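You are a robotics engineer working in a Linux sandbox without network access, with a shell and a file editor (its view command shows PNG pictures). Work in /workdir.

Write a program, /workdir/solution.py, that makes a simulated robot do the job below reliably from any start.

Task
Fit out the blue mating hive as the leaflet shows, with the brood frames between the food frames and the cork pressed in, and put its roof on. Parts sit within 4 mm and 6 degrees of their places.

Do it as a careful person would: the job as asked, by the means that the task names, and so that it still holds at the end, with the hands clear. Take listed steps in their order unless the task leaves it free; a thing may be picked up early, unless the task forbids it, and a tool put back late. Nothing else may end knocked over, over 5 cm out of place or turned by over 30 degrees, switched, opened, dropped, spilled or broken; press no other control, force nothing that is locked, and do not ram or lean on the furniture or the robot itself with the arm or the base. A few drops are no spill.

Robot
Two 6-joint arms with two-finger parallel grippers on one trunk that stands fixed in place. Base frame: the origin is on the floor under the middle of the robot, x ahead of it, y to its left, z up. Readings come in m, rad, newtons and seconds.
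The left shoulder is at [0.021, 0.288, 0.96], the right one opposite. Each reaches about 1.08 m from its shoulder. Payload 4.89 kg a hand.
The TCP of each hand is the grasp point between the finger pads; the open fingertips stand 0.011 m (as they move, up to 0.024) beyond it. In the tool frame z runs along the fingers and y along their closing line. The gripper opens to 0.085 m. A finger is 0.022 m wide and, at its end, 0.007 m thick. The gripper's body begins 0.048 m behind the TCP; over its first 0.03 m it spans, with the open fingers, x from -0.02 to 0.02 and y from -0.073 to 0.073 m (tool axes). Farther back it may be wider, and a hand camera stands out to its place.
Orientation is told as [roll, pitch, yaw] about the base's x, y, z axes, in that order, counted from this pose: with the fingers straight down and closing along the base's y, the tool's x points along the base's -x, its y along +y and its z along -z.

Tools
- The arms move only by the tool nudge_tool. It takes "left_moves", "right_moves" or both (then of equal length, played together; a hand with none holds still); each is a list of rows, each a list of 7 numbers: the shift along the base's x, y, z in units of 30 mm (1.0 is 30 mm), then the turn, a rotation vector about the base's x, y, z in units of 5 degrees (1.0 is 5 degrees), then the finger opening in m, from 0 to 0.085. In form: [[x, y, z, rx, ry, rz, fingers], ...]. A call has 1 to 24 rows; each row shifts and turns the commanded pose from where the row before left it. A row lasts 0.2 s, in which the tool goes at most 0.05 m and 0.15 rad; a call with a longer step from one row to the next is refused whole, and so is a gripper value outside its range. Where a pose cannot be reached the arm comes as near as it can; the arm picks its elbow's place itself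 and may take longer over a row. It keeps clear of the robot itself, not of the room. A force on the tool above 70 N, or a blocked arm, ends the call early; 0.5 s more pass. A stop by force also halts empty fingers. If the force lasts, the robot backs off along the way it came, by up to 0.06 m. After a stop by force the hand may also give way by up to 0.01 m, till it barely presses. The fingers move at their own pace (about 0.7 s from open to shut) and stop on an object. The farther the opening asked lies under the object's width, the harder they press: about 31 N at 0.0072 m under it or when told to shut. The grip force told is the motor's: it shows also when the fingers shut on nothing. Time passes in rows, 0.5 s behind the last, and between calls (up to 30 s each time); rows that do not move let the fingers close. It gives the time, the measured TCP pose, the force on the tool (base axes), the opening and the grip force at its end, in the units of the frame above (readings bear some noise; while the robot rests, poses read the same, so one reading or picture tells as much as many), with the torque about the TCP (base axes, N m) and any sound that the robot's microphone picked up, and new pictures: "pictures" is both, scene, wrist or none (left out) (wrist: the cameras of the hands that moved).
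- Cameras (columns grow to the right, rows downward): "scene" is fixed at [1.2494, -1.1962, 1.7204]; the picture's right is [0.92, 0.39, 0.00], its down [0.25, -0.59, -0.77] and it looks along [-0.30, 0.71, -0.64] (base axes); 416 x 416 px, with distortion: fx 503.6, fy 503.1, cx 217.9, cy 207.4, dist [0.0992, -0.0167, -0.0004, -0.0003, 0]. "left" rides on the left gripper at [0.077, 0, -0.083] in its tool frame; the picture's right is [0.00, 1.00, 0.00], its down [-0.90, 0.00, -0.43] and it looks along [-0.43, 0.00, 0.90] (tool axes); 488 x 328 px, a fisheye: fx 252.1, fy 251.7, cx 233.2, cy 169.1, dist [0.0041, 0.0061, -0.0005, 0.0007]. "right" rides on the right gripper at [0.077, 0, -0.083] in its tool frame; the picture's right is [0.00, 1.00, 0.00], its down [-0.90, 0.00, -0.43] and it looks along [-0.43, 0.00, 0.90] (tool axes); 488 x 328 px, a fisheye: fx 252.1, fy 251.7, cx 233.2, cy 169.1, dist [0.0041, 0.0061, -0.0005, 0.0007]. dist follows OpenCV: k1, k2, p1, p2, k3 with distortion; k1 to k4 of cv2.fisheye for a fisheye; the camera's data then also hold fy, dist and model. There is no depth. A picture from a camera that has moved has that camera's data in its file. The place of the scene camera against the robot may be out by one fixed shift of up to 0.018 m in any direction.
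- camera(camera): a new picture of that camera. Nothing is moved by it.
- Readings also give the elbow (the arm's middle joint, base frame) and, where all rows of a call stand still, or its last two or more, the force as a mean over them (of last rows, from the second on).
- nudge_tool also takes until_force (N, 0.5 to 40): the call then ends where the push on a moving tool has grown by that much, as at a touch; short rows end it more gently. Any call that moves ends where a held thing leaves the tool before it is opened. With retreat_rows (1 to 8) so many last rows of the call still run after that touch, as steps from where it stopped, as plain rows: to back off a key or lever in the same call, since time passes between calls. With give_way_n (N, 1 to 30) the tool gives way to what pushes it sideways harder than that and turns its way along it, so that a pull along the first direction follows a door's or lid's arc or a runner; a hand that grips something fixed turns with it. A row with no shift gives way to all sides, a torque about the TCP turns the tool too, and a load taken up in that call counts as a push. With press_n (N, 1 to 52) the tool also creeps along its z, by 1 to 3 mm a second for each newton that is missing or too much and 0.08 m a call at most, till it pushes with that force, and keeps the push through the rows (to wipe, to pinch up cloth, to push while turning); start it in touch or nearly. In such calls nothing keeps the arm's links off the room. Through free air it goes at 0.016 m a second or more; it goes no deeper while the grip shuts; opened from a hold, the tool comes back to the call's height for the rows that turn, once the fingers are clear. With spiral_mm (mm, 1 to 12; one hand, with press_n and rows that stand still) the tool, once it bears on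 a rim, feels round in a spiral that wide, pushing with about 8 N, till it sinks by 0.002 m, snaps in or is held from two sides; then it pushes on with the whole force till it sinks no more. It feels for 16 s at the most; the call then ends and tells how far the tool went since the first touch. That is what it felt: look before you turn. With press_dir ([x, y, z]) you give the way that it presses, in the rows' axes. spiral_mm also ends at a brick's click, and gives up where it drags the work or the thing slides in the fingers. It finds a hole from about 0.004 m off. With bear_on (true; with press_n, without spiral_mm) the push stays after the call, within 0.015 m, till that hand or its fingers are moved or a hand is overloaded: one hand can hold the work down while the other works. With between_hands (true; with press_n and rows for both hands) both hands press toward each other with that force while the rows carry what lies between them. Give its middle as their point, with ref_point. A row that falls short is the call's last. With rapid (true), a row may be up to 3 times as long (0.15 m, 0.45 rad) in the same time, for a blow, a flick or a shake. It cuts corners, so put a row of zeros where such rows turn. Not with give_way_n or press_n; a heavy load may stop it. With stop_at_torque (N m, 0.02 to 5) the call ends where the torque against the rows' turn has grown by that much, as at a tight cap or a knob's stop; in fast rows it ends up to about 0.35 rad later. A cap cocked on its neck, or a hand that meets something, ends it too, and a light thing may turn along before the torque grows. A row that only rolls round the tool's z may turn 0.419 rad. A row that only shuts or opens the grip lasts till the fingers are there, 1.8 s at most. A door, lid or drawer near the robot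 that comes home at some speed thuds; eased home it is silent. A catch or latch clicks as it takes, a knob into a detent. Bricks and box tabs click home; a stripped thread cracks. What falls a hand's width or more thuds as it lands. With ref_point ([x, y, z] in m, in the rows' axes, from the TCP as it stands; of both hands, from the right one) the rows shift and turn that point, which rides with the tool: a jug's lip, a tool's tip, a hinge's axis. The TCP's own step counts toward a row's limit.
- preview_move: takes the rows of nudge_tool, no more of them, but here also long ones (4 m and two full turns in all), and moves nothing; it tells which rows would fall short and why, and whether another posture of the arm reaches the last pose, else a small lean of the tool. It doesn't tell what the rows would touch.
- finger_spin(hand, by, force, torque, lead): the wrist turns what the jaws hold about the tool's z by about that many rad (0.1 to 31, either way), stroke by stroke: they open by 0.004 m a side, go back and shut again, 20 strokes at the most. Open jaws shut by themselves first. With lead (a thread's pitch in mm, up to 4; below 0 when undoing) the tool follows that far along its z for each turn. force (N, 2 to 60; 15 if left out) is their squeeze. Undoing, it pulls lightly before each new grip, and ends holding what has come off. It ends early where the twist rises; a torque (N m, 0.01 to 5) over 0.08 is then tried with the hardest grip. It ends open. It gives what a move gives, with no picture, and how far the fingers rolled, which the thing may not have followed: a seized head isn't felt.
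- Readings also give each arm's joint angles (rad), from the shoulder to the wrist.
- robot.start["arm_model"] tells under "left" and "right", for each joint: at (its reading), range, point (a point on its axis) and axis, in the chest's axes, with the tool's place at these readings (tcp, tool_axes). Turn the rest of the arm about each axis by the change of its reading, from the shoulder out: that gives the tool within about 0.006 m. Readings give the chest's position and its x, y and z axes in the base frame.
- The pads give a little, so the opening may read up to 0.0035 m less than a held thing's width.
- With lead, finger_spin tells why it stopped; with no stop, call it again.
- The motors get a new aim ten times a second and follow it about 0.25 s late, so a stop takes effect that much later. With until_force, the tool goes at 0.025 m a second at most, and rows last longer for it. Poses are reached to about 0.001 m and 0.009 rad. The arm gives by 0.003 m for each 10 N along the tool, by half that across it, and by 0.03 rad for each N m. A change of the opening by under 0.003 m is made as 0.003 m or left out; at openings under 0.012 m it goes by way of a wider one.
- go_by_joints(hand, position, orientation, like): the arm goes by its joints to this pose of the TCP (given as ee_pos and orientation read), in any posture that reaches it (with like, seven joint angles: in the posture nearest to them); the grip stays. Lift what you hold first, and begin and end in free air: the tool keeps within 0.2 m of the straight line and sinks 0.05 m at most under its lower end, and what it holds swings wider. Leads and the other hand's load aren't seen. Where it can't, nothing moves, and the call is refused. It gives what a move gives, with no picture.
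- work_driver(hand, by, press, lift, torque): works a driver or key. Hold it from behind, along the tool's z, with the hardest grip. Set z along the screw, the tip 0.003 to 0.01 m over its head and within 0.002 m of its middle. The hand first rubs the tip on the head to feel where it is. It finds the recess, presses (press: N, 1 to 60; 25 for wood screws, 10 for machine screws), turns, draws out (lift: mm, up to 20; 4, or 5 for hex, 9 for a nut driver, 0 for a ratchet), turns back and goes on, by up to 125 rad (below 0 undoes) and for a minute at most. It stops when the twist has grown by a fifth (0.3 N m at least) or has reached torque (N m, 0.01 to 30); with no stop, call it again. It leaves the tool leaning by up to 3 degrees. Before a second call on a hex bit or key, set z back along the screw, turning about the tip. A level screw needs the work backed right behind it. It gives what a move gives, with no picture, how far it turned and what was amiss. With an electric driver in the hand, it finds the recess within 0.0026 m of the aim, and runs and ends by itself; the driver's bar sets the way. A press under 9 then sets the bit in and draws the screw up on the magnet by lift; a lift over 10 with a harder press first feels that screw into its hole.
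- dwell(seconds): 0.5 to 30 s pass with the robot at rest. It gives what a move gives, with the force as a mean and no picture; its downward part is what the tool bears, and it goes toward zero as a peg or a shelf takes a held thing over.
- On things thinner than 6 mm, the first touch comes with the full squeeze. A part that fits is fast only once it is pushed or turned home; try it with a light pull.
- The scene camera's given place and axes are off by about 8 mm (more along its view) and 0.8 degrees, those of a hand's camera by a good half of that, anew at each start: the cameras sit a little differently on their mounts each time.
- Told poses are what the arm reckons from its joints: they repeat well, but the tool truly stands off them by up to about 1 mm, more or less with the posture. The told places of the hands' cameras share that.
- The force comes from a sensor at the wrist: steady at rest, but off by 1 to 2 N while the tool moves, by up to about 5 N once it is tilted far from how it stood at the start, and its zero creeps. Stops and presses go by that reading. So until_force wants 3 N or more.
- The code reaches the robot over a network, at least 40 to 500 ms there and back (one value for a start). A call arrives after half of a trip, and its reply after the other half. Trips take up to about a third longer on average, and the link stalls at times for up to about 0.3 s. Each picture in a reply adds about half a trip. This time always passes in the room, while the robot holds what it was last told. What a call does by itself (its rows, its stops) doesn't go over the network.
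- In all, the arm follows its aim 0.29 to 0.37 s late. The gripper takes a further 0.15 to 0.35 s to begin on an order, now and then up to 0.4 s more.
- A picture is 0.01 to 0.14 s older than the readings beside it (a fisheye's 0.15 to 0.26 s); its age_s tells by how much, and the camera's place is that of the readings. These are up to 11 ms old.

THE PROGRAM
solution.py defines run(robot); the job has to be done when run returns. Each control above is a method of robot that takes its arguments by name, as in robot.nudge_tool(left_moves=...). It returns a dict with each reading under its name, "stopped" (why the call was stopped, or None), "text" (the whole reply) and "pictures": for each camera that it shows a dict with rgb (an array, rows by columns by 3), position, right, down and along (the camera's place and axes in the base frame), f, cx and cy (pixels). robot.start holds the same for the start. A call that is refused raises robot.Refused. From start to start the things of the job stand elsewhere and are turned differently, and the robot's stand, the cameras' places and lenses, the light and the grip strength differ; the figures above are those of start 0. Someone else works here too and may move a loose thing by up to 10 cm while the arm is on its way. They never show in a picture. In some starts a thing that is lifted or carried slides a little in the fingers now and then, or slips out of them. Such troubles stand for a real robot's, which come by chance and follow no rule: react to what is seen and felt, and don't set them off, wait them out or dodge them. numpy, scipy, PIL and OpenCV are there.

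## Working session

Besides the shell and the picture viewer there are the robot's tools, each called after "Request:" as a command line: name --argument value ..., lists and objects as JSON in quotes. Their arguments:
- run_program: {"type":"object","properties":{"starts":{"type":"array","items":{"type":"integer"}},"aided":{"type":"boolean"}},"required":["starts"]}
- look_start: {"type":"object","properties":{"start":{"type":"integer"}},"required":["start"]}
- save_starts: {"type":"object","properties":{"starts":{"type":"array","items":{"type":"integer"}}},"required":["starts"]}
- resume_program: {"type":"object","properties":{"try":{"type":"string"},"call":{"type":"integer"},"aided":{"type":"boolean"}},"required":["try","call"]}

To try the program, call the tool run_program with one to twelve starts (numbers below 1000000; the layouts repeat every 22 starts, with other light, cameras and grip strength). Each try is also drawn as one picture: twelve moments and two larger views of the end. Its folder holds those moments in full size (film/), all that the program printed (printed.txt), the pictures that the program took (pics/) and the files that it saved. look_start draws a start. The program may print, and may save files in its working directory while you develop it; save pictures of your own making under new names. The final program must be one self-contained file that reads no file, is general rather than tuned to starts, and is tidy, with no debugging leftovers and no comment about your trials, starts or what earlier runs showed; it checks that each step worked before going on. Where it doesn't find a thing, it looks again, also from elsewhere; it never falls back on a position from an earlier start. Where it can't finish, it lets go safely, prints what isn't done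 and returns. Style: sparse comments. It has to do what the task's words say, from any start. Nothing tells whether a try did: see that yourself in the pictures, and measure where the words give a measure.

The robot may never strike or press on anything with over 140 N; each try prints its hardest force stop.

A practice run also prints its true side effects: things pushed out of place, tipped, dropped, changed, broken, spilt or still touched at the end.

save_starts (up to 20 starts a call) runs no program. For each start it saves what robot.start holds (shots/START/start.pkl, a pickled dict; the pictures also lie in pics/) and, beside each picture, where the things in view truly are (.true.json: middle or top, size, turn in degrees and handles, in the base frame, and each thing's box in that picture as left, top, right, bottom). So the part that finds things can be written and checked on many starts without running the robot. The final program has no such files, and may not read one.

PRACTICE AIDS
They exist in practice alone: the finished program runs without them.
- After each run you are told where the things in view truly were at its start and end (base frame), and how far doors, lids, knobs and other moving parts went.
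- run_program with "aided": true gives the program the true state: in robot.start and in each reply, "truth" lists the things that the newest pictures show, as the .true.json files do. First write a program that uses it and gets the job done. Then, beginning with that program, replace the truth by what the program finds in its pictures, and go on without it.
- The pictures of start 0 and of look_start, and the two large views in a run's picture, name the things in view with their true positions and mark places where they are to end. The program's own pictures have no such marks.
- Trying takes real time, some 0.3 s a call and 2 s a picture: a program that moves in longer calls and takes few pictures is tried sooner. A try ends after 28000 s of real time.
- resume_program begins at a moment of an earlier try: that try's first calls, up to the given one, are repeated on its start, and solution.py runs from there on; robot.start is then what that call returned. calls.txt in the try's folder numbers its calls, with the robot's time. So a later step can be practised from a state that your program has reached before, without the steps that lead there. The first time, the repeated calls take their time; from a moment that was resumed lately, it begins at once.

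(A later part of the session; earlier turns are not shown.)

```bash
cd /workdir && sed -n 262,335p dev/src/60_job.py; cat dev/src/40_arm.py dev/src/50_parts.py
```

```text
    def passable(self, T, load=None):
        return self.arm.reaches(T, backed(T, 0.02), self.raised(T, load))

    def suits(self, part, plan, pose, opening):
        """Whether the hand can be at the part, with this grip, when the part has this pose."""
        T = pose @ plan.grasp
        return (tilt_of(T @ DOWN) < 62 * DEG and self.passable(T, apply(inv(plan.grasp), part.shape.corners))
                and self.clear(T, opening, self.others(part)))

    def grips(self, part, pose, leans):
        """The grips that can take the part at this pose, the most upright first."""
        roll = self.arm.posture(self.arm.pose)[1]
        options = []
        for hold, lean in itertools.product(part.holds, leans):
            aim = mm(*hold.point) @ hand(hold.yaw * DEG, lean * DEG)
            pick = pose @ aim
            if tilt_of(pick @ DOWN) < 55 * DEG and abs(pick[2, 1]) < 0.7 and self.arm.reaches(pick, spare=-0.02):
                cost = hold.cost + np.hypot(tilt_of(pick @ DOWN) / DEG, lean) * 1.4 + 0.3 * abs(self.arm.posture(pick)[1] - roll)
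                cost += 60 * abs(pick[2, 1]) + 20 * norm((part.base.pose @ part.seat @ aim @ self.camera - self.hive.pose)[:2, 3])
                if part.shape in (LID, HOLDER, CORK):
                    eye = (backed(pick, 0.045) @ self.camera)[:3, 3]
                    cost += 60 * sum(t.hides(eye, part.at(pose).corners[::5]).mean() for t in (self.rack, self.hive))
                options.append((cost, hold, aim))
        for room, (_, hold, aim) in itertools.product((0.014, 0.008), sorted(options, key=first)):
            width = hold.width * MM
            for depth in range(hold.depth, -2, -2):
                plan = Plan(aim @ shift(z=depth * MM - fingertip(width)), width, width + room)
                if self.clear(pose @ plan.grasp, width + 0.004, [part.at(pose)]) and self.suits(part, plan, pose, plan.opening):
                    yield plan

    def plan(self, part, pose):
        """A grip that works both at this pose and at the part's seat."""
        for plan in self.grips(part, pose, self.LEANS):
            for seat in part.seats():
                entry = part.base.pose @ part.entry(seat)
                above = self.lifted(entry @ plan.grasp, apply(inv(plan.grasp), part.shape.corners))
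                if (part.shape is SLIDE or self.arm.reaches(above)) and self.suits(part, plan, entry, plan.width + 0.004):
                    return plan._replace(seat=seat)
        return None

    # -------- taking and letting go

    def lower(self, distance, step=0.0015):
        """Gently down, till something stops the hand."""
        self.arm.slide(-UP * distance, step=step, until_force=4)

    def holding(self, plan):
        return abs(self.arm.gap - plan.width) < 0.004 and self.arm.gap > MM

    def take(self, part, plan, views):
        """Has a close look and grips. A part that is hard to see from close by is taken if it is found there twice."""
        before = part.pose
        self.travel(backed(before @ plan.grasp, 0.045), grip=plan.opening, look=True)
        close = self.view()
        twice = self.doubted is not None and norm((self.doubted - before)[:3, 3]) < 0.003
        if not (self.refit(part, [close]) or twice) or norm((part.pose - before)[:2, 3]) > 0.008:
            self.doubted = before
            raise Trouble(f'the {part.name} is no longer where it was')
        self.refit(part, [*views, close])
        target = part.pose @ plan.grasp
        for _ in range(2):
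            self.arm.move(backed(target, 0.03))
        self.arm.slide((target - self.arm.pose)[:3, 3], step=0.003, until_force=4)
        if self.arm.stopped and norm((target - self.arm.pose)[:3, 3]) > 0.004:
            raise Trouble(f'the fingers met something at the {part.name}')
        self.arm.fingers(max(0.0, plan.width - 0.012))
        if not self.holding(plan):
            self.arm.fingers(plan.opening)
            raise Trouble(f'the {part.name} was not gripped')
        self.hand.pose, self.source = self.arm.pose, part.pose
        part.home = part.pose if part.home is None else part.home
        part.ride(self.hand)
        part.local, part.level, part.tumbled, self.held, self.grip = inv(plan.grasp), None, False, part, plan


# ---------------------------------------------------------------- the arm

class Arm:
    ROLL_LIMIT = 170 * DEG
    SPARE = 0.005

    def __init__(self, robot, side):
        self.robot, self.side = robot, side
        model = robot.start['arm_model'][side]
        point, axis = np.array(model['point']), np.array(model['axis'])
        tcp, tool_z = np.array(model['tcp']), np.array(model['tool_axes'][2])
        self.base = point[0] + robot.start['chest position']
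        self.offset = (point[5] - point[0]) @ axis[1]
        self.upper = norm(np.cross(point[3] - point[1], axis[1]))
        self.fore = norm(np.cross(point[4] - point[3], axis[1]))
        self.wrist = abs((point[6] - point[5]) @ axis[5])
        self.tool = (tcp - point[5]) @ tool_z
        self.grip = 0.085
        self.read(robot.start)

    def read(self, reply):
        self.reply = reply
        self.pose = shift(*reply[self.side + '_ee_pos'])
        self.pose[:3, :3] = Rotation.from_euler('xyz', reply[self.side + '_orientation']).as_matrix() @ DOWN[:3, :3]
        self.gap = reply[self.side + '_finger_gap']
        self.force = np.array(reply.get(self.side + '_mean force', reply[self.side + '_force']))
        self.stopped = reply['stopped']

    def wrist_joints(self, T):
        """The middles of the wrist's housings at a tool pose, from the hand inward, and the arm's bearing."""
        last = T[:3, 3] - self.tool * T[:3, 2]
        w = last - self.base
        bearing = np.arctan2(w[1], w[0]) - np.arcsin(np.clip(self.offset / norm(w[:2]), -1, 1))
        side = np.array([-np.sin(bearing), np.cos(bearing), 0])
        middle = last - self.wrist * unit(np.cross(T[:3, 2], side))
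        return np.array([last, middle, middle - self.offset * side]), bearing

    def posture(self, T):
        """Spare reach, the wrist's roll and the arm's bearing at a tool pose."""
        (last, middle, inner), bearing = self.wrist_joints(T)
        roll = np.arctan2(np.cross(middle - last, T[:3, 0]) @ T[:3, 2], (middle - last) @ T[:3, 0])
        return self.upper + self.fore - norm(inner - self.base), roll, bearing

    def reaches(self, *poses, spare=SPARE):
        for T in poses:
            left, roll, _ = self.posture(T)
            cramped = T[0, 3] < 0.25 or norm((self.wrist_joints(T)[0][2] - self.base)[:2]) < 0.2
            if left <= spare or abs(roll) > self.ROLL_LIMIT or cramped:
                return False
        return True

    def outward(self, point):
        return unit((point - self.base) * [1, 1, 0])

    def drawn_in(self, T):
        """The pose moved toward the shoulder as far as it takes to reach it."""
        inward = -self.outward(T[:3, 3])
        while (spare := self.posture(T)[0]) < self.SPARE:
            T = shift(*inward * (self.SPARE - spare + MM)) @ T
        return T

    def heading(self, T):
        """A pose as position, yaw counted within the wrist's range, and swing."""
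        _, roll, bearing = self.posture(T)
        yaw = bearing - roll + wrap(yaw_of(T @ DOWN) - bearing + roll)
        return np.r_[T[:3, 3], yaw, rotvec(turn(z=-yaw) @ T @ DOWN)[:2]]

    def line(self, A, B, step=0.04):
        a, b = self.heading(A), self.heading(B)
        n = max(1, int(np.ceil(max(norm(b[:3] - a[:3]) / step, norm(b[3:] - a[3:]) / 0.13))))
        states = [a + (b - a) * k / n for k in range(1, n + 1)]
        return [shift(*s[:3]) @ turn(z=s[3]) @ turn(s[4], s[5]) @ DOWN for s in states]

    def send(self, steps, hold=0, look=False, **options):
        """Plays (shift, rotation vector) steps; stops at the first call that is cut short."""
        rows = [[*map(float, d / 0.03), *map(float, w / (5 * DEG)), float(self.grip)] for d, w in steps]
        rows += [[0.0] * 6 + [float(self.grip)]] * max(hold, 2 * look)
        for i in range(0, len(rows), 24):
            if look and i + 24 >= len(rows):
                options['pictures'] = 'wrist'
            self.read(self.robot.nudge_tool(**{self.side + '_moves': rows[i:i + 24]}, **options))
            if 'left the tool' in (self.stopped or ''):
                raise Trouble('it slipped out of the fingers')
            if self.stopped:
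                break

    def move(self, *poses, grip=None, step=0.04, **options):
        if grip is not None:
            self.grip = grip
        path = [self.pose]
        for T in poses:
            path += self.line(path[-1], T, step)
        self.send([(B[:3, 3] - A[:3, 3], rotvec(B @ inv(A))) for A, B in zip(path, path[1:])], **options)

    def slide(self, d, step=0.02, **options):
        """A straight shift of the commanded pose."""
        n = max(1, int(np.ceil(norm(d) / step)))
        self.send([(np.asarray(d) / n, np.zeros(3))] * n, **options)

    def fingers(self, grip, **options):
        self.grip = grip
        self.send([], hold=4, **options)


# ---------------------------------------------------------------- the parts

# point: where to grip (mm); yaw: the closing line's turn from the part's y (degrees); width: the part's width there;
# depth: how far the fingertips go beyond the point; cost: how much less it is liked, counted in degrees of lean.
Hold = collections.namedtuple('Hold', 'point yaw width depth cost', defaults=[0])
Plan = collections.namedtuple('Plan', 'grasp width opening seat', defaults=[None])


class Part(Thing):
    """A part with its seat on a base.

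    mouth: the height (mm) for the last look before it goes in. leeway: how high (mm) it may stop and still be in.
    turns: the ways round that it fits. rests: how it can lie on a table. sway: how far (degrees) it may stand askew.
    bevel: how much farther (mm) from the camera its rounded edges make it look in the hand.
    """

    def __init__(self, name, shape, base, seat, holds, mouth, leeway=3, turns=(0, 180), rests=(np.eye(4),), sway=1, bevel=0):
        super().__init__(name, shape)
        self.base, self.seat, self.holds, self.rests, self.sway = base, seat, holds, rests, sway
        self.mouth, self.leeway, self.bevel = mouth * MM, leeway * MM, bevel * MM
        self.tolerance = max(4.5, leeway) * MM
        self.turns = range(0, 360, 15) if shape.round else turns
        self.home, self.tumbled = None, False

    def seats(self):
        return [self.seat @ turn(z=angle * DEG) for angle in self.turns]

    def entry(self, seat):
        """Where the part is let go. The slide goes part way into its guides, leaning off the wall."""
        return seat @ mm(0, 1, 24) @ turn(x=4 * DEG) if self.shape is SLIDE else seat

    def nearest_seat(self):
        """The way to sit that is most like its present pose, in the base frame."""
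        pose = inv(self.base.pose) @ self.pose
        seats = [self.seat @ turn(z=yaw_of(pose))] if self.shape.round else self.seats()
        return self.base.pose @ min(seats, key=lambda seat: norm(rotvec(inv(seat) @ pose)))

    def miss(self):
        """How far its worst corner is from where it belongs."""
        return norm(self.corners - apply(self.nearest_seat(), self.shape.corners)).max()


def kit(hive):
    """The parts in the leaflet's order. The hive's entrance is at its -y side."""
    def either_way(point, yaw, *rest):
        return [Hold(point, yaw, *rest), Hold(point, yaw + 180, *rest)]

    def all_round(point, *rest):
        return [Hold(point, yaw, *rest) for yaw in range(0, 360, 15)]

    def frame(name, shape, x, thickness=12):
        holds = either_way((0, 0, 17), 0, 30, 7) + either_way((0, 0, 17), 90, thickness, 6, 80)
        return Part(name, shape, hive, mm(x, 0, LEDGE), holds, mouth=37, rests=[turn(y=s * np.pi / 2) for s in BOTH], bevel=0.6)

    slide_holds = [Hold((0, -7, 59), 90, 28, 6), Hold((0, -7, 59), 270, 28, 6, 40), *either_way((0, -7, 52), 90, 28, 0, 60)]
    feeder_holds = either_way((17.5, 0, 1), 90, 3, 8) + either_way((-17.5, 0, 1), 90, 3, 8)
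    feeder_holds += [hold for s in BOTH for hold in either_way((0, 51 * s, 3), 0, 16, 4, 100)]
    feeder = Part('feeder', FEEDER, hive, mm(-69.6, 0, LEDGE), feeder_holds, mouth=37)
    cover = Part('inner cover', COVER, hive, mm(0, 0, RIM), either_way((0, 0, 14), 0, 14, 5) + either_way((0, 0, 14), 90, 44, 5, 8),
                 mouth=12, leeway=2, turns=(0,), sway=2, bevel=0.6)
    return [
        Part('entrance slide', SLIDE, hive, mm(0, -68.6, 10), slide_holds, mouth=14, leeway=5, turns=(0,), rests=[turn(x=-np.pi / 2)]),
        feeder,
        Part('feeder lid', LID, feeder, mm(0, 0, 8), either_way((0, 0, 11), 0, 26, 6) + either_way((0, 0, 11), 90, 12, 6, 30),
             mouth=14, sway=8),
        frame('queen excluder', EXCLUDER, -42.8, thickness=8),
        frame('first brood frame', BROOD, 10.2),
        frame('second brood frame', BROOD, 41.2),
        frame('first food frame', FOOD, -20.8),
        frame('second food frame', FOOD, 72.1),
        cover,
        Part('queen cell holder', HOLDER, cover, mm(56.2, 32, 7), all_round((0, 0, 6), 20, 4), mouth=28, leeway=5,
             rests=[np.eye(4), turn(y=74 * DEG)], bevel=0.6),
        Part('cork', CORK, cover, mm(-60, 0, 7), all_round((0, 0, 6), 30, 4), mouth=15, leeway=5.5, rests=[np.eye(4), turn(y=53 * DEG)]),
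        Part('roof', ROOF, cover, mm(0, 0, -10), either_way((0, 0, 48), 0, 14, 7) + either_way((0, 0, 48), 90, 58, 7, 8),
             mouth=30, leeway=8, sway=2),
    ]
```

```bash
cd /workdir && cat dev/src/10_head.py dev/src/20_models.py
```

```text
"""Fits out the blue mating hive in the leaflet's order, with the right arm and its hand camera."""
import collections
import contextlib
import copy
import functools
import itertools
import operator

import cv2
import numpy as np
from scipy.spatial import ConvexHull
from scipy.spatial.transform import Rotation

MM = 0.001
DEG = np.pi / 180
TABLE = 0.745
UP = np.array([0.0, 0.0, 1.0])
first = operator.itemgetter(0)


# ---------------------------------------------------------------- poses (4 x 4 matrices)

def shift(x=0.0, y=0.0, z=0.0):
    T = np.eye(4)
    T[:3, 3] = x, y, z
    return T


def mm(x=0.0, y=0.0, z=0.0):
    return shift(x * MM, y * MM, z * MM)


def turn(x=0.0, y=0.0, z=0.0):
    T = np.eye(4)
    T[:3, :3] = Rotation.from_rotvec([x, y, z]).as_matrix()
    return T


def inv(T):
    U = np.eye(4)
    U[:3, :3] = T[:3, :3].T
    U[:3, 3] = -T[:3, :3].T @ T[:3, 3]
    return U


def apply(T, points):
    return np.asarray(points) @ T[:3, :3].T + T[:3, 3]


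def rotvec(T):
    return Rotation.from_matrix(T[:3, :3]).as_rotvec()


def yaw_of(T):
    return np.arctan2(T[1, 0] - T[0, 1], T[0, 0] + T[1, 1])


def tilt_of(T):
    return np.arccos(np.clip(T[2, 2], -1, 1))


def wrap(angle):
    return (angle + np.pi) % (2 * np.pi) - np.pi


def norm(v):
    return np.linalg.norm(v, axis=-1)


def unit(v):
    return v / np.maximum(norm(v), 1e-12)[..., None]


def upright(T, z=TABLE):
    return shift(*T[:2, 3], z) @ turn(z=yaw_of(T))


DOWN = turn(y=np.pi)
FLAT = [shift(z=TABLE)]


def hand(yaw=0.0, lean=0.0):
    """Fingers down, closing along y turned by yaw; a lean swings their tips away from the camera."""
    return turn(z=yaw) @ turn(y=-lean) @ DOWN


class Trouble(Exception):
    """A step did not go as meant, and may be tried again."""


class Hopeless(Exception):
    """Nothing is left to try."""


# ---------------------------------------------------------------- shapes (given in mm)

def box(x0, x1, y0, y1, z0, z1, colour):
    outline = np.array([[x0, y0], [x1, y0], [x1, y1], [x0, y1]], float)
    return np.c_[outline, [z0] * 4] * MM, np.c_[outline, [z1] * 4] * MM, colour


def block(width, length, z0, z1, colour, x=0, y=0):
    return box(x - width / 2, x + width / 2, y - length / 2, y + length / 2, z0, z1, colour)


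def cone(d0, d1, z0, z1, colour, x=0, y=0, sides=24):
    angle = np.arange(sides) * 2 * np.pi / sides
    ring = np.c_[np.cos(angle), np.sin(angle)] / (1 + np.cos(np.pi / sides))
    return (np.c_[ring * d0 + [x, y], [z0] * sides] * MM, np.c_[ring * d1 + [x, y], [z1] * sides] * MM, colour)


def spread(length, pitch):
    n = max(1, round(length / pitch))
    return (np.arange(n)[:, None] + 0.5) / n


class Shape:
    """Convex solids, with points on their edges and faces. Holes are (x, y, z, diameter) in a top face."""

    def __init__(self, solids, holes=(), pitch=3.0, round_=False):
        self.round = round_
        self.pitch = pitch = pitch * MM
        planes, edges, skin = [], [], []
        for low, high, colour in solids:
            low2, high2 = np.roll(low, -1, 0), np.roll(high, -1, 0)
            sides = unit(np.cross(low2 - low, high - low))
            planes.append(np.r_[np.c_[sides, (sides * low).sum(1)], [[0, 0, -1, -low[0, 2]], [0, 0, 1, high[0, 2]]]])
            code = list(COLOURS).index(colour)
            faces = [(a, b, d, c, n) for a, b, c, d, n in zip(low, low2, high2, high, sides)]
            for ring, n in ((low, -UP), (high, UP)):
                middle = ring.mean(0)
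                faces += ([(*ring[[0, 1, 3, 2]], n)] if len(ring) == 4 else
                          [(middle, middle, a, b, n) for a, b in zip(ring, np.roll(ring, -1, 0))])
            for a, b, c, d, n in faces:
                for t in spread(norm(c - a), 2 * pitch):
                    p, q = a + t * (c - a), b + t * (d - b)
                    skin += [[*point, *n, code] for point in p + spread(norm(q - p), 2 * pitch) * (q - p)]
            for i, n in enumerate(sides):
                for a, b, m in ((low[i], low2[i], -UP), (high[i], high2[i], UP), (low[i], high[i], sides[i - 1])):
                    edges += [[*p, *unit(b - a), *n, *m, code] for p in a + spread(norm(b - a), pitch) * (b - a)]
        most = max(map(len, planes))
        self.planes = np.array([np.resize(p, (most, 4)) for p in planes])
        self.corners = np.concatenate([np.r_[low, high] for low, high, _ in solids])
        self.middle = (self.corners.min(0) + self.corners.max(0)) / 2

        edges, skin = np.array(edges), np.array(skin)
        n, m = edges[:, 6:9], edges[:, 9:12]
        buried = np.any([self.distance(edges[:, :3] + 0.2 * MM * unit(d)) < 0 for d in (n + m, n - m, m - n)], 0)
        edges, skin = edges[~buried], skin[self.distance(skin[:, :3] + 0.2 * MM * skin[:, 3:6]) > 0]
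        for x, y, z, diameter in holes:
            middle = np.array([x, y, z]) * MM
            out = np.array([[np.cos(a), np.sin(a), 0] for a in np.arange(24) * np.pi / 12])
            edges = np.r_[edges, [[*(middle + r * diameter * MM / 2), *np.cross(UP, r), *-r, *UP, code] for r in out]]
            skin = skin[norm((skin[:, :3] - middle)[:, :2]) > diameter * MM / 2 + pitch]
        self.edges, self.skin = edges, skin

    def distance(self, points):
        """Distance from the solids, never overstated; below zero inside."""
        return (np.tensordot(points, self.planes[..., :3], (-1, -1)) - self.planes[..., 3]).max(-1).min(-1)

    def gap(self, points):
        """The least distance of the points, if it is under 0.02."""
        near = ((points > self.corners.min(0) - 0.02) & (points < self.corners.max(0) + 0.02)).all(1)
        return self.distance(points[near]).min(initial=0.02)

    def hides(self, eye, points):
        """Which points lie behind the solids as seen from the eye."""
        room = self.planes[..., 3] - self.planes[..., :3] @ eye
        rate = np.tensordot(points - eye, self.planes[..., :3], (-1, -1))
        reach = room / np.where(rate == 0, 1e-12, rate)
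        enter = np.where(rate < 0, reach, 0).max(-1)
        leave = np.where(rate >= 0, reach, 1).min(-1)
        return ((leave - enter) * norm(points - eye)[:, None] > 0.3 * MM).any(-1)

    def from_above(self, up):
        """Some of the face points and outline points that show from this direction."""
        rises = np.sort([self.edges[:, 6:9] @ up, self.edges[:, 9:12] @ up], 0)
        skin = self.skin[self.skin[:, 3:6] @ up > 0.4]
        edges = self.edges[(rises[1] > 0.1) & (rises[0] < 0.1) & (abs(self.edges[:, 3:6] @ up) < 0.8)]
        return [np.random.default_rng(0).permutation(marks[~self.hides(up * 10, marks[:, :3])])[:60] for marks in (skin, edges)]

    def resting(self, T, height):
        """The pose moved up or down till the shape's lowest corner is at this height."""
        return shift(z=height - apply(T, self.corners)[:, 2].min()) @ T


# Ranges of hue (degrees) and saturation, and how much the colour pales in glare.
COLOURS = {'blue': (198, 222, 0.22, 1, 0), 'green': (105, 150, 0.28, 1, 1), 'yellow': (34, 53, 0.52, 1, 0),
           'brown': (12, 22, 0.38, 0.8, 0), 'orange': (15, 26, 0.62, 1, 1), 'red': (-5, 9, 0.48, 1, 0),
           'wood': (29, 38, 0.27, 0.5, 0.5), 'cork': (28, 37, 0.35, 0.6, 0.2), 'comb': (15, 70, 0, 1, 0),
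           'grey': (0, 360, 0, 0.3, 0)}

BOARD, RIM, LEDGE, RAIL = 8, 128, 98, 94
RACK_SLOTS = (-102.5, -63.5, -24.5, 14.5, 49.5, 95.5)
BOTH = (-1, 1)


def frame_shape(colour):
    return Shape([block(20, 118, 0, 8, colour), block(11.6, 29.4, 8, 25, colour), block(13.5, 82, -68, 0, 'comb'),
                  block(16, 82, -74, -68, 'comb')] + [block(16, 6, -74, 0, 'comb', y=43.7 * s) for s in BOTH])


HIVE = Shape([block(10, 132, 0, RIM, 'blue', x=97 * s) for s in BOTH]
             + [block(184, 6, 0, RIM, 'blue', y=63 * s) for s in BOTH]
             + [block(184, 10, 0, LEDGE, 'blue', y=55 * s) for s in BOTH]
             + [block(184, 100, 0, 10, 'blue'), block(80, 26, 0, 8, 'blue', y=-79)]
             + [block(6, 5.5, 8, 42, 'grey', x=24 * s, y=-68.75) for s in BOTH]
             + [block(12, 3, 8, 42, 'grey', x=21 * s, y=-73) for s in BOTH]
             + [box(x0, x1, 55 * s - 5, 55 * s + 5, LEDGE, 105, 'grey') for s in BOTH for x0, x1 in
                ((-92, -80), (-58, -48.5), (-37, -32.5), (-9.7, -1.5), (21.2, 29.5), (52, 60.5), (82.6, 92))], pitch=4)
RACK = Shape([block(248, 250, 0, BOARD, 'grey'), block(30, 20, BOARD, 20, 'grey', x=-21.5, y=-85),
              block(25, 25, BOARD, 28, 'grey', x=-88, y=-102)]
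             + [block(248, 13, 85, 100, 'grey', y=y) for y in (-1.5, 110.5)]
             + [block(10, 10, BOARD, 85, 'grey', x=119 * s, y=y) for s in BOTH for y in (-1.5, 110.5)], pitch=6)
LOADED_RACK = Shape([block(248, 250, 0, BOARD, 'grey'), block(38, 92, 34, 102, 'green', x=RACK_SLOTS[-1], y=54.5)]
                    + [block(20, 118, RAIL, 102, colour, x=x, y=54.5)
                       for x, colour in zip(RACK_SLOTS, ('yellow', 'yellow', 'brown', 'brown'))], pitch=6)
LEAFLET = Shape([(block(420, 3, 0, 0, 'grey')[0], block(420, 3, 265, 265, 'grey', y=135)[0], 'grey')], pitch=8)
SLIDE = Shape([block(40.2, 4, 0, 50, 'orange'), block(28, 4, 50, 66, 'orange')], pitch=1.5)
FEEDER = Shape([block(3, 92, -60, 8, 'green', x=17.5 * s) for s in BOTH]
               + [block(32, 3, -60, 8, 'green', y=44.5 * s) for s in BOTH]
               + [block(20, 13, 0, 8, 'green', y=52.5 * s) for s in BOTH] + [block(32, 86, -60, -57, 'green')])
LID = Shape([block(38, 92, 0, 3, 'green'), block(12, 26, 3, 18, 'green'), block(30, 84, -5, 0, 'green')], pitch=2)
EXCLUDER = Shape([block(8.4, 118, 0, 8, 'grey'), block(8.4, 30, 8, 25, 'grey'), block(4.4, 95, -80, 0, 'grey')])
BROOD = frame_shape('brown')
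FOOD = frame_shape('yellow')
COVER = Shape([block(204, 132, 0, 7, 'wood'), block(182, 118, -4, 0, 'wood'), block(43.5, 13.4, 7, 21, 'wood')],
              holes=[(-60, 0, 7, 22), (56.2, 32, 7, 12)], pitch=4)
HOLDER = Shape([cone(19.5, 19.5, 0, 11, 'red'), cone(11, 11, -15, 0, 'red'), cone(6.6, 11, -21, -15, 'red')],
               pitch=1.5, round_=True)
CORK = Shape([cone(29.8, 29.8, 0, 11, 'cork'), cone(18, 22, -8, 0, 'cork')], pitch=1.5, round_=True)
ROOF = Shape([block(223, 151, 0, 38, 'grey'), block(58, 14, 38, 58, 'wood')], pitch=4)
BULKY = (COVER, ROOF)
```

```bash
cd /workdir && cat dev/src/30_vision.py; cat dev/debug.py
```

```text
# ---------------------------------------------------------------- seeing

def fingertip(gap):
    """How far the fingertips stand beyond the TCP."""
    return np.sqrt(0.05715 ** 2 - (gap / 2 - 0.005) ** 2) - 0.0325


@functools.cache
def gripper(gap_mm, camera=False):
    """The hand in the tool frame."""
    half, tip = gap_mm / 2, fingertip(gap_mm * MM) / MM
    solids = [block(40, 80, -95, -48, 'grey'), block(76, 80, -200, -95, 'grey')]
    solids += [box(60, 100, -22, 22, -115, -78, 'grey')] * camera
    for s in BOTH:
        solids += [block(22, 7, tip - 7, tip, 'grey', y=s * (half + 3.5)),
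                   block(22, 13, tip - 37, tip - 7, 'grey', y=s * (half + 6.5)),
                   block(28, 34, tip - 62, tip - 37, 'grey', y=s * (half + 14)),
                   block(38, half + 30, -90, tip - 62, 'grey', y=s * (half / 2 + 28))]
    return Shape(solids, pitch=4)


class Thing:
    """A shape at a pose. It moves along with what it rides on. Its level is its height if it is known to sit flat."""

    def __init__(self, name, shape, pose=None, level=None):
        self.name, self.shape, self.local, self.level, self.carrier = name, shape, pose, level, None

    @property
    def pose(self):
        return self.carrier.pose @ self.local if self.carrier else self.local

    @pose.setter
    def pose(self, T):
        self.local = inv(self.carrier.pose) @ T if self.carrier else T

    @property
    def corners(self):
        return apply(self.pose, self.shape.corners)

    @property
    def middle(self):
        return apply(self.pose, self.shape.middle)

    def ride(self, carrier):
        pose, self.carrier = self.pose, carrier
        self.pose = pose

    def at(self, pose):
        return Thing(self.name, self.shape, pose)

    def hides(self, eye, points):
        local = inv(self.pose)
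        return self.shape.hides(apply(local, eye), apply(local, points))

    def clearance(self, other):
        """The gap between the two, exact enough when it is small."""
        a, b = self.corners, other.corners
        apart = np.maximum(a.min(0) - b.max(0), b.min(0) - a.max(0)).max()
        if apart > 0.02:
            return apart
        T = inv(other.pose) @ self.pose
        return min(other.shape.gap(apply(T, self.shape.edges[:, :3])), self.shape.gap(apply(inv(T), other.shape.edges[:, :3])))


class View:
    """A picture. The mount, which may be shared and changed, corrects the camera's told place."""

    def __init__(self, picture, mount=None, hands=()):
        self.rgb = np.asarray(picture['rgb'], np.float32)
        self.lens = picture
        self.told = shift(*picture['position'])
        self.told[:3, :3] = Rotation.from_matrix(np.transpose([picture[k] for k in ('right', 'down', 'along')])).as_matrix()
        self.mount = np.eye(4) if mount is None else mount
        self.hands = list(hands)
        hue, saturation, value = cv2.split(cv2.cvtColor(cv2.GaussianBlur(self.rgb, (0, 0), 0.6), cv2.COLOR_RGB2HSV))
        glare = np.clip((value - 195) / 45, 0, 1)
        likeness = []
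        for h0, h1, s0, s1, pales in COLOURS.values():
            h1, s0 = h1 + 22 * pales * glare, s0 * (1 - 0.55 * pales * glare)
            off_hue = np.maximum(abs((hue - (h0 + h1) / 2 + 180) % 360 - 180) - (h1 - h0) / 2, 0)
            off_saturation = np.maximum(np.maximum(s0 - saturation, saturation - s1), 0)
            likeness.append(np.exp(-(off_hue / (3 + 0.12 * (h1 - h0))) ** 2 - (off_saturation / 0.08) ** 2))
        dark, blown = (80 - value) / 70, (np.median(self.rgb, -1) - 225) / 35
        self.likeness = np.maximum(likeness, np.clip(np.maximum(dark, blown), 0, 0.6)).astype(np.float32)

    @property
    def pose(self):
        return self.told @ self.mount

    def moved(self, T):
        """The same camera and hand after a motion, to foresee what it will show."""
        view = copy.copy(self)
        view.told, view.hands = T @ self.told, [thing.at(T @ thing.pose) for thing in self.hands]
        return view

    def project(self, points):
        x, y, z = np.moveaxis(apply(inv(self.pose), points), -1, 0)
        k = self.lens['dist']
        if self.lens['model'] == 'fisheye':
            r = np.hypot(x, y) + 1e-12
            t = np.arctan2(r, z)
            s = t * np.polyval([*k[::-1], 1], t * t) / r
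            u, v = x * s, y * s
        else:
            x, y = x / z, y / z
            r2 = np.minimum(x * x + y * y, 1)
            s = np.polyval([k[4], k[1], k[0], 1], r2)
            u = x * s + 2 * k[2] * x * y + k[3] * (r2 + 2 * x * x)
            v = y * s + 2 * k[3] * x * y + k[2] * (r2 + 2 * y * y)
        return np.stack([self.lens['f'] * u + self.lens['cx'], self.lens['fy'] * v + self.lens['cy']], -1).astype(np.float32)

    def shows(self, points, owner=None, others=()):
        """Which points of the owner are in sight. What they merely touch does not hide them."""
        uv = self.project(points)
        seen = ((uv > 3) & (uv < np.array(self.rgb.shape[1::-1]) - 4)).all(-1)
        seen &= norm(uv - [self.lens['cx'], self.lens['cy']]) < 1.02 * self.lens['f']
        eye = self.pose[:3, 3]
        rays = unit(points - eye)
        for thing in [*self.hands, *others, *[owner] * bool(owner)]:
            corners = thing.corners
            middle = corners.mean(0)
            near = seen & (norm(np.cross(middle - eye, rays)) < norm(corners - middle).max())
            seen[near] = ~thing.hides(eye, (points - rays * 0.003 * (thing in others))[near])
        return seen

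    def like(self, uv, codes, rise=1.0):
        """How well the pixels match the colours with these codes. A face that does not look up may be tinged."""
        col, row = (np.clip(np.rint(uv[..., i]).astype(int), 0, self.rgb.shape[1 - i] - 1) for i in (0, 1))
        return np.maximum(self.likeness[codes.astype(int), row, col], 0.35 * (1 - np.clip(rise, 0, 1)))


Trace = collections.namedtuple('Trace', 'place strength share points pull outline')


def sample(image, uv):
    return cv2.remap(image, uv, None, cv2.INTER_LINEAR, borderMode=cv2.BORDER_REPLICATE)


def trace(view, thing, others, reach):
    """For each visible edge point: the steps in the picture across it, and its pixels per metre across it."""
    E, R, eye = thing.shape.edges, thing.pose[:3, :3], view.pose[:3, 3]
    points = apply(thing.pose, E[:, :3])
    along, n, m = (E[:, i:i + 3] @ R.T for i in (3, 6, 9))
    ray = unit(points - eye)
    front = np.stack([(n * ray).sum(1), (m * ray).sum(1)]) < 0
    outline = front[0] != front[1]
    keep = (outline | front[0] & ((n * m).sum(1) < 0.7)) & (norm(np.cross(along, ray)) > 0.25)
    keep[keep] = view.shows(points[keep], thing, others)
    if not keep.any():
        return None
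    points, outline, codes = points[keep], outline[keep, None], E[keep, 12, None]
    across = unit(np.cross(along, ray))[keep]
    across *= np.where((across * (n + m)[keep]).sum(1) < 0, -1, 1)[:, None]
    pixel = norm(points - eye)[:, None] / view.lens['f']
    offsets = np.arange(-reach - 2, reach + 2.1, 0.5)
    line = points[:, None] + (across * pixel)[:, None] * offsets[:, None]
    aside = (unit(np.cross(ray[keep], across)) * pixel)[:, None]
    uv = view.project(line)
    colour = (sample(view.rgb, uv) + sample(view.rgb, view.project(line + aside))
              + sample(view.rgb, view.project(line - aside))) / 3
    slope = norm(colour[:, 2:] - colour[:, :-2]) / (colour[:, 1:-1].mean(-1) + 60)
    before, here, after = slope[:, 2:-4], slope[:, 3:-3], slope[:, 4:-2]
    inner = view.like(uv[:, :-8], codes, np.where(front[0], n[:, 2], m[:, 2])[keep, None])
    outer = view.like(uv[:, 8:], codes)
    match = np.where(outline, (0.2 + 0.8 * inner) * (1 - 0.4 * outer), 0.1 + 0.3 * (inner + outer))
    strength = ((here >= before) & (here > after)) * here ** 2 / (here ** 2 + 0.08 ** 2) * match
    place = offsets[4:-4] + 0.25 * np.clip((after - before) / np.maximum(2 * here - before - after, 1e-6), -1, 1)
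    share = np.minimum(thing.shape.pitch * norm(np.cross(along, ray))[keep, None] / pixel / 4, 1)
    return Trace(place, strength, share, points, across / pixel, outline[:, 0])


def leverage(traced, frame):
    """How small shifts and turns in the frame's axes move the traced edges."""
    return np.c_[traced.pull @ frame[:3, :3], np.cross(traced.points - frame[:3, 3], traced.pull) @ frame[:3, :3]]


def nudge(delta):
    return shift(*delta[:3]) @ turn(*delta[3:])


def departure(T):
    return np.r_[T[:3, 3], rotvec(T)]


def fit(thing, views, others, slack, reaches=(6, 4, 3, 2), pivot=None, calibrate=False):
    """Lays the thing's edges on those in the pictures; slack is its doubt in mm and degrees, in the base's or the pivot's axes."""
    found = thing.at(thing.pose)
    if pivot is None:
        pivot = inv(thing.pose) @ shift(*thing.pose[:3, 3])
    doubt = np.r_[slack, [4, 4, 8, 0.5, 0.5, 0.5] if calibrate else [1e-3] * 6] * np.tile(np.repeat([MM, DEG], 3), 2)
    for reach in reaches:
        rows = [(t.place, t.strength, t.share, np.c_[leverage(t, found.pose @ pivot), -leverage(t, view.pose)])
                for view in views if (t := trace(view, found, others, reach))]
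        if not rows:
            break
        place, strength, share, slopes = map(np.concatenate, zip(*rows))
        gone = np.r_[departure(inv(thing.pose @ pivot) @ found.pose @ pivot), departure(views[0].mount) * calibrate]
        delta = np.zeros(12)
        for width in np.geomspace(reach / 2, max(0.6, reach / 6), 8):
            weight = strength * np.exp(-0.5 * ((place - (slopes @ delta)[:, None]) / width) ** 2)
            weight *= share / (weight.sum(1, keepdims=True) + 0.3) / (2 * width) ** 2
            delta = np.linalg.solve(slopes.T * weight.sum(1) @ slopes + np.diag(doubt ** -2),
                                    slopes.T @ (weight * place).sum(1) - gone / doubt ** 2)
        found.pose = found.pose @ pivot @ nudge(delta[:6]) @ inv(pivot)
        if calibrate:
            views[0].mount[:] = views[0].mount @ nudge(delta[6:])
    return found


def agreement(thing, views, others=()):
    """How well the pictures bear out the thing's outline and colour, from 0 to 1."""
    edge, face, facing = [], [], 0
    for view in views:
        if t := trace(view, thing, others, 2):
            edge += list((t.strength * np.exp(-0.5 * (t.place / 1.2) ** 2)).max(1)[t.outline])
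        skin = thing.shape.skin
        points, normals = apply(thing.pose, skin[:, :3]), skin[:, 3:6] @ thing.pose[:3, :3].T
        seen = (normals * unit(view.pose[:3, 3] - points)).sum(1) > 0.2
        facing += seen.sum()
        seen[seen] = view.shows(points[seen], thing, others)
        face += list(view.like(view.project(points[seen]), skin[seen, 6], normals[seen, 2]))
    return np.mean(edge) * np.mean(face) * min(1, 8 * len(face) / facing) if edge and face else 0.0


def search(shape, rests, views, others, centre, radius, count=4):
    """Likely poses near the centre for a shape that lies as in one of the rests, from its look from above."""
    rests = [shift(*-apply(rest, shape.middle)[:2]) @ rest for rest in rests]
    extent = max(norm(apply(rest, shape.corners)[:, :2]).max() for rest in rests)
    cell = np.clip(extent / 15, 2 * MM, 6 * MM)
    n, pad = int(radius / cell), int(extent / cell) + 2
    axis = np.arange(-n - pad, n + pad + 1) * cell
    ground = np.stack(np.meshgrid(axis + centre[0], axis + centre[1], indexing='ij'), -1)

    @functools.cache
    def layer(level):
        points = np.dstack([ground, np.full(ground.shape[:2], level * cell)])
        coarse = points[::4, ::4]
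        seen = [cv2.resize(view.shows(coarse.reshape(-1, 3), None, others).reshape(coarse.shape[:2]).astype(np.float32),
                           points.shape[:2]) > 0.99 for view in views]
        return [view.project(points) for view in views], np.array(seen)

    def blend(maps, seen):
        return (((np.array(maps) * seen).sum(0) + 0.02) / (seen.sum(0) + 0.1)).astype(np.float32)

    @functools.cache
    def colour_map(level, code):
        places, seen = layer(level)
        return blend([view.like(uv, np.array(code)) for view, uv in zip(views, places)], seen)

    @functools.cache
    def step_map(level, eighth):
        places, seen = layer(level)
        d = 1.3 * np.array([-np.sin(eighth * np.pi / 8), np.cos(eighth * np.pi / 8)])
        maps = []
        for view, uv in zip(views, places):
            flat = cv2.GaussianBlur(sample(view.rgb, uv), (0, 0), 0.6)
            a, b = (cv2.warpAffine(flat, np.array([[1, 0, s * d[1]], [0, 1, s * d[0]]]), flat.shape[:2]) for s in BOTH)
            step = norm(a - b) / (flat.mean(-1) + 60)
            maps.append(step ** 2 / (step ** 2 + 0.25 ** 2))
        return blend(maps, seen)

    def gather(source, points, kinds):
        total = 0
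        for (i, j), z, kind in zip(np.rint(points[:, :2] / cell).astype(int) + pad, points[:, 2], kinds):
            total = total + source(round(z / cell), kind)[i:i + 2 * n + 1, j:j + 2 * n + 1]
        return total / len(points)

    found = []
    for rest in rests:
        up = rest[2, :3]
        skin, edges = shape.from_above(up)
        turns = 72 if not shape.round else 1 if abs(up[2]) > 0.99 else 24
        poses = [turn(z=2 * np.pi * k / turns) @ rest for k in range(turns)]
        scores = []
        for T in poses:
            along = edges[:, 3:6] @ T[:3, :3].T
            eighths = np.rint(np.arctan2(along[:, 1], along[:, 0]) * 8 / np.pi).astype(int) % 8
            scores.append(gather(colour_map, apply(T, skin[:, :3]), skin[:, 6]) * gather(step_map, apply(T, edges[:, :3]), eighths))
        scores = np.array(scores)
        for _ in range(count):
            k, i, j = np.unravel_index(scores.argmax(), scores.shape)
            found.append((scores[k, i, j], shift(*ground[i + pad, j + pad]) @ poses[k]))
            scores[np.arange(k - 4, k + 5) % turns, max(i - 4, 0):i + 5, max(j - 4, 0):j + 5] = 0
    return [pose for _, pose in sorted(found, key=first, reverse=True)]


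def rated_fits(thing, poses, views, others, slack, **options):
    """The agreement and the pose of each fit that begins at one of these poses and is not on a twin of the thing."""
    twins = [other.middle for other in others if other.shape is thing.shape]
    fits = [fit(thing.at(pose), views, others, slack, **options) for pose in poses]
    return [(agreement(found, views, others), found.pose) for found in fits
            if all(norm(found.middle - twin) > 0.012 for twin in twins)]


def best(rated):
    return max(rated, key=first, default=(0, None))


# ================================================================ DEBUG HOOKS
import pickle, sys, time, traceback
np.set_printoptions(precision=1, suppress=True, linewidth=200)
LOG = open('log.txt', 'w')
STATE = {'calls': 0, 'truth': {}, 'dumps': [], 'job': None}
TRUE = {HIVE: 'hive body', FEEDER: 'frame feeder', EXCLUDER: 'queen excluder', FOOD: 'food frame', BROOD: 'brood frame', LID: 'feeder lid',
        SLIDE: 'entrance slide', COVER: 'inner cover', HOLDER: 'queen cell holder', ROOF: 'hive roof', CORK: 'vent cork', RACK: 'frame rack', LOADED_RACK: 'frame rack'}


def log(*a):
    print(f"[{STATE['calls']}]", *a, file=LOG, flush=True)


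def vs_truth(t):
    if t.local is None:
        return 'unknown'
    c = (t.shape.corners.max(0) + t.shape.corners.min(0)) / 2
    p = apply(t.pose, c)
    s = f"at {np.round(p * 1000).astype(int)} yaw {yaw_of(t.pose) / DEG:.1f} tilt {tilt_of(t.pose) / DEG:.1f}"
    cands = [x for x in STATE['truth'].get(TRUE.get(t.shape), [])]
    if cands:
        x = min(cands, key=lambda x: norm(p - x['centre']))
        s += f" | err {(p - x['centre']) * 1000} dyaw {(yaw_of(t.pose) / DEG - x['yaw'] + 90) % 180 - 90:.1f} truetilt {x['tilt']}"
    return s


class Spy:
    def __init__(self, robot):
        self.robot, self.start, self.Refused = robot, robot.start, robot.Refused
        self.take(robot.start)

    def take(self, r):
        new = {}
        for t in r.get('truth') or []:
            if t not in new.setdefault(t['name'], []):
                new[t['name']].append(t)
        STATE['truth'].update(new)

    def __getattr__(self, name):
        def call(**k):
            r = getattr(self.robot, name)(**k)
            STATE['calls'] += 1
            self.take(r)
            STATE['npic'] = STATE.get('npic', 0) + ('right' in (r.get('pictures') or {}))
            if k.get('press_n'):
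                log('   press', np.array(r['right_force']), np.array(r['right_ee_pos']) * 1000, r['text'][:150].split('time_s')[0].strip())
            if r['stopped'] and 'force on the tool change' not in r['stopped'] or 'short' in r['text'] or 'sound' in r['text'].lower():
                log('   !', str(r['stopped'])[:60].replace('(right hand): the force on the tool changed', 'touch'), np.array(r['right_force']), np.array(r['right_ee_pos']) * 1000, [l for l in r['text'].split('\n') if 'short' in l or 'sound' in l.lower()])
            return r
        return call


def dump(tag):
    job = STATE['job']
    STATE['dumps'].append(dict(tag=tag, npic=STATE.get('npic', 0), call=STATE['calls'], mount=job.mount.copy(), gap=job.arm.gap, tool=job.arm.pose, held=job.held and job.held.name, grip=job.grip and tuple(job.grip),
                               poses={t.name: t.pose for t in job.others()}, truth=dict(STATE['truth'])))


_rated_fits = rated_fits


def rated_fits(*a, **k):
    r = _rated_fits(*a, **k)
    STATE['score'] = best(r)[0]
    return r


INJECT = {}
SKIP = False
SEED = 0
_send, _place = Arm.send, Job.place


def place(self):
    name = self.held.name
    if name not in STATE.setdefault('carried', []) and STATE['rng'].random() < max([p for k, p in INJECT.items() if k in name], default=0):
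        STATE['armed'] = True
    STATE['carried'].append(name)
    _place(self)


def send(self, steps, **k):
    if STATE.get('armed') and len(steps) > 4:
        STATE['armed'] = False
        n = int(STATE['rng'].integers(1, len(steps)))
        grip = self.grip
        _send(self, steps[:max(n - 3, 0)])
        self.grip = self.gap + 0.012
        try:
            _send(self, steps[max(n - 3, 0):n + 1], hold=2)
        except Trouble:
            pass
        self.grip = grip
        log('INJECT', n, len(steps), self.pose[:3, 3] * 1000)
        raise Trouble('it slipped out of the fingers')
    _send(self, steps, **k)


Arm.send, Job.place = send, place


def hook(name, after):
    if not hasattr(Job, name):
        return
    f = getattr(Job, name)

    def g(self, *a, **k):
        t0 = time.process_time()
        try:
            r = f(self, *a, **k)
        except (Trouble, Hopeless) as e:
            if name in ('attempt', 'free_hand', 'install', 'survey') or name == 'find' and a[0] is self.anchor:
                log(name, type(e).__name__.upper(), e)
                dump('trouble')
            raise
        after(self, r, time.process_time() - t0, *a, **k)
        return r
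    setattr(Job, name, g)


def seen(tag):
    def after(self, r, dt, thing, *a, **k):
        log(f"  {tag} {thing.name} {bool(r)} score {STATE.get('score', 0):.2f}", vs_truth(thing))
        dump(f'{tag} {thing.name}')
    return after


def after_hold(self, r, dt, view):
    d = departure(self.held.local @ self.grip.grasp)
    log(f"  hold score {agreement(self.held, [view], self.others(self.held)):.2f} gap {self.arm.gap * 1000:.1f} slip {d[:3] / MM} {d[3:] / DEG} {dt:.1f}s", vs_truth(self.held))
    dump('hold ' + self.held.name)


def after_plan(self, r, dt, part, pose):
    if norm((pose - part.pose)[:3, 3]) > 1e-4:
        STATE['spent'] = STATE.get('spent', 0) + dt
    elif r is None:
        log('  plan NONE', part.name, f'{dt:.1f}s')
    else:
        log('  plan', part.name, f"w {r.width * 1000:.0f} grasp yaw {yaw_of(r.grasp @ DOWN) / DEG:.0f} lean {tilt_of(r.grasp @ DOWN) / DEG:.0f} tip {apply(r.grasp, [0, 0, fingertip(r.width)]) * 1000} seat yaw {yaw_of(r.seat) / DEG:.0f} {dt:.1f}s")


def after_lower(self, r, dt, *a, **k):
    p = self.held
    if p:
        d = inv(p.base.pose) @ self.arm.pose @ p.local
        log(f"  lower stopped {bool(self.arm.stopped)} part-seat {(d - p.seat)[:3, 3] * 1000} force {self.arm.force}")


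hook('match', seen('match'))
hook('check_hold', after_hold)
hook('plan', after_plan)
hook('lower', after_lower)
hook('calibrate', lambda self, r, dt: log('mount', departure(self.mount) * [1000, 1000, 1000, 57, 57, 57], vs_truth(self.hive)))
hook('seated', lambda self, r, dt, part: log('SEATED' if r else 'NOT SEATED', part.name, round(part.miss() * 1000, 1), (inv(part.base.pose) @ part.pose - part.seat)[:3, 3] * 1000))
hook('take', lambda self, r, dt, part, *a: log('fetched', part.name, True, f'gap {self.arm.gap * 1000:.1f}'))
hook('drag', lambda self, r, dt, part, way: log('dragged' if r else 'no drag', part.name, way * 1000))
hook('rearrange', lambda self, r, dt, part, views: log('rearranged', part.name, f'{dt:.1f}s'))
hook('rummage', lambda self, r, dt, part, views, c, radius: (log(f'  rummage {part.name} r{radius} n{len(views)} {dt:.0f}s', *[f'\n[{STATE["calls"]}]     {s:.2f} {t} ' + vs_truth(part.at(P)) for s, P, t in r[:2]]), dump('rummage ' + part.name)))
hook('attempt', lambda *a: None)
hook('survey', lambda *a: None)
hook('find', lambda self, r, dt, part: len(r) > 1 and (log('found', part.name, part.tumbled, vs_truth(part)), dump('found ' + part.name)))
hook('set_down', lambda self, r, dt, pose: log('set down', pose[:3, 3] * 1000))
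hook('press', lambda self, r, dt, part: log('pressed', part.name, r))
hook('touch', lambda self, r, dt, T: log('touch', round(r * 1000, 1)))
hook('install', lambda *a: None)
hook('free_hand', lambda self, r, dt: None)
hook('__init__', lambda self, r, dt, robot: STATE.update(job=self))
_run = run


_install = Job.install


def install(self, part):
    try:
        _install(self, part)
    except Hopeless as e:
        if not SKIP:
            raise
        print('SKIPPED', e)
        try:
            self.free_hand()
        except Trouble:
            pass


Job.install = install


def run(robot):
    STATE['rng'] = np.random.default_rng(int(np.asarray(robot.start['pictures']['scene']['rgb']).sum()) + SEED)
    try:
        _run(Spy(robot))
    except Exception:
        log(traceback.format_exc())
        print('EXC', sys.exc_info()[1])
    log('cpu', time.process_time())
    pickle.dump(STATE['dumps'], open('dumps.pkl', 'wb'))
```

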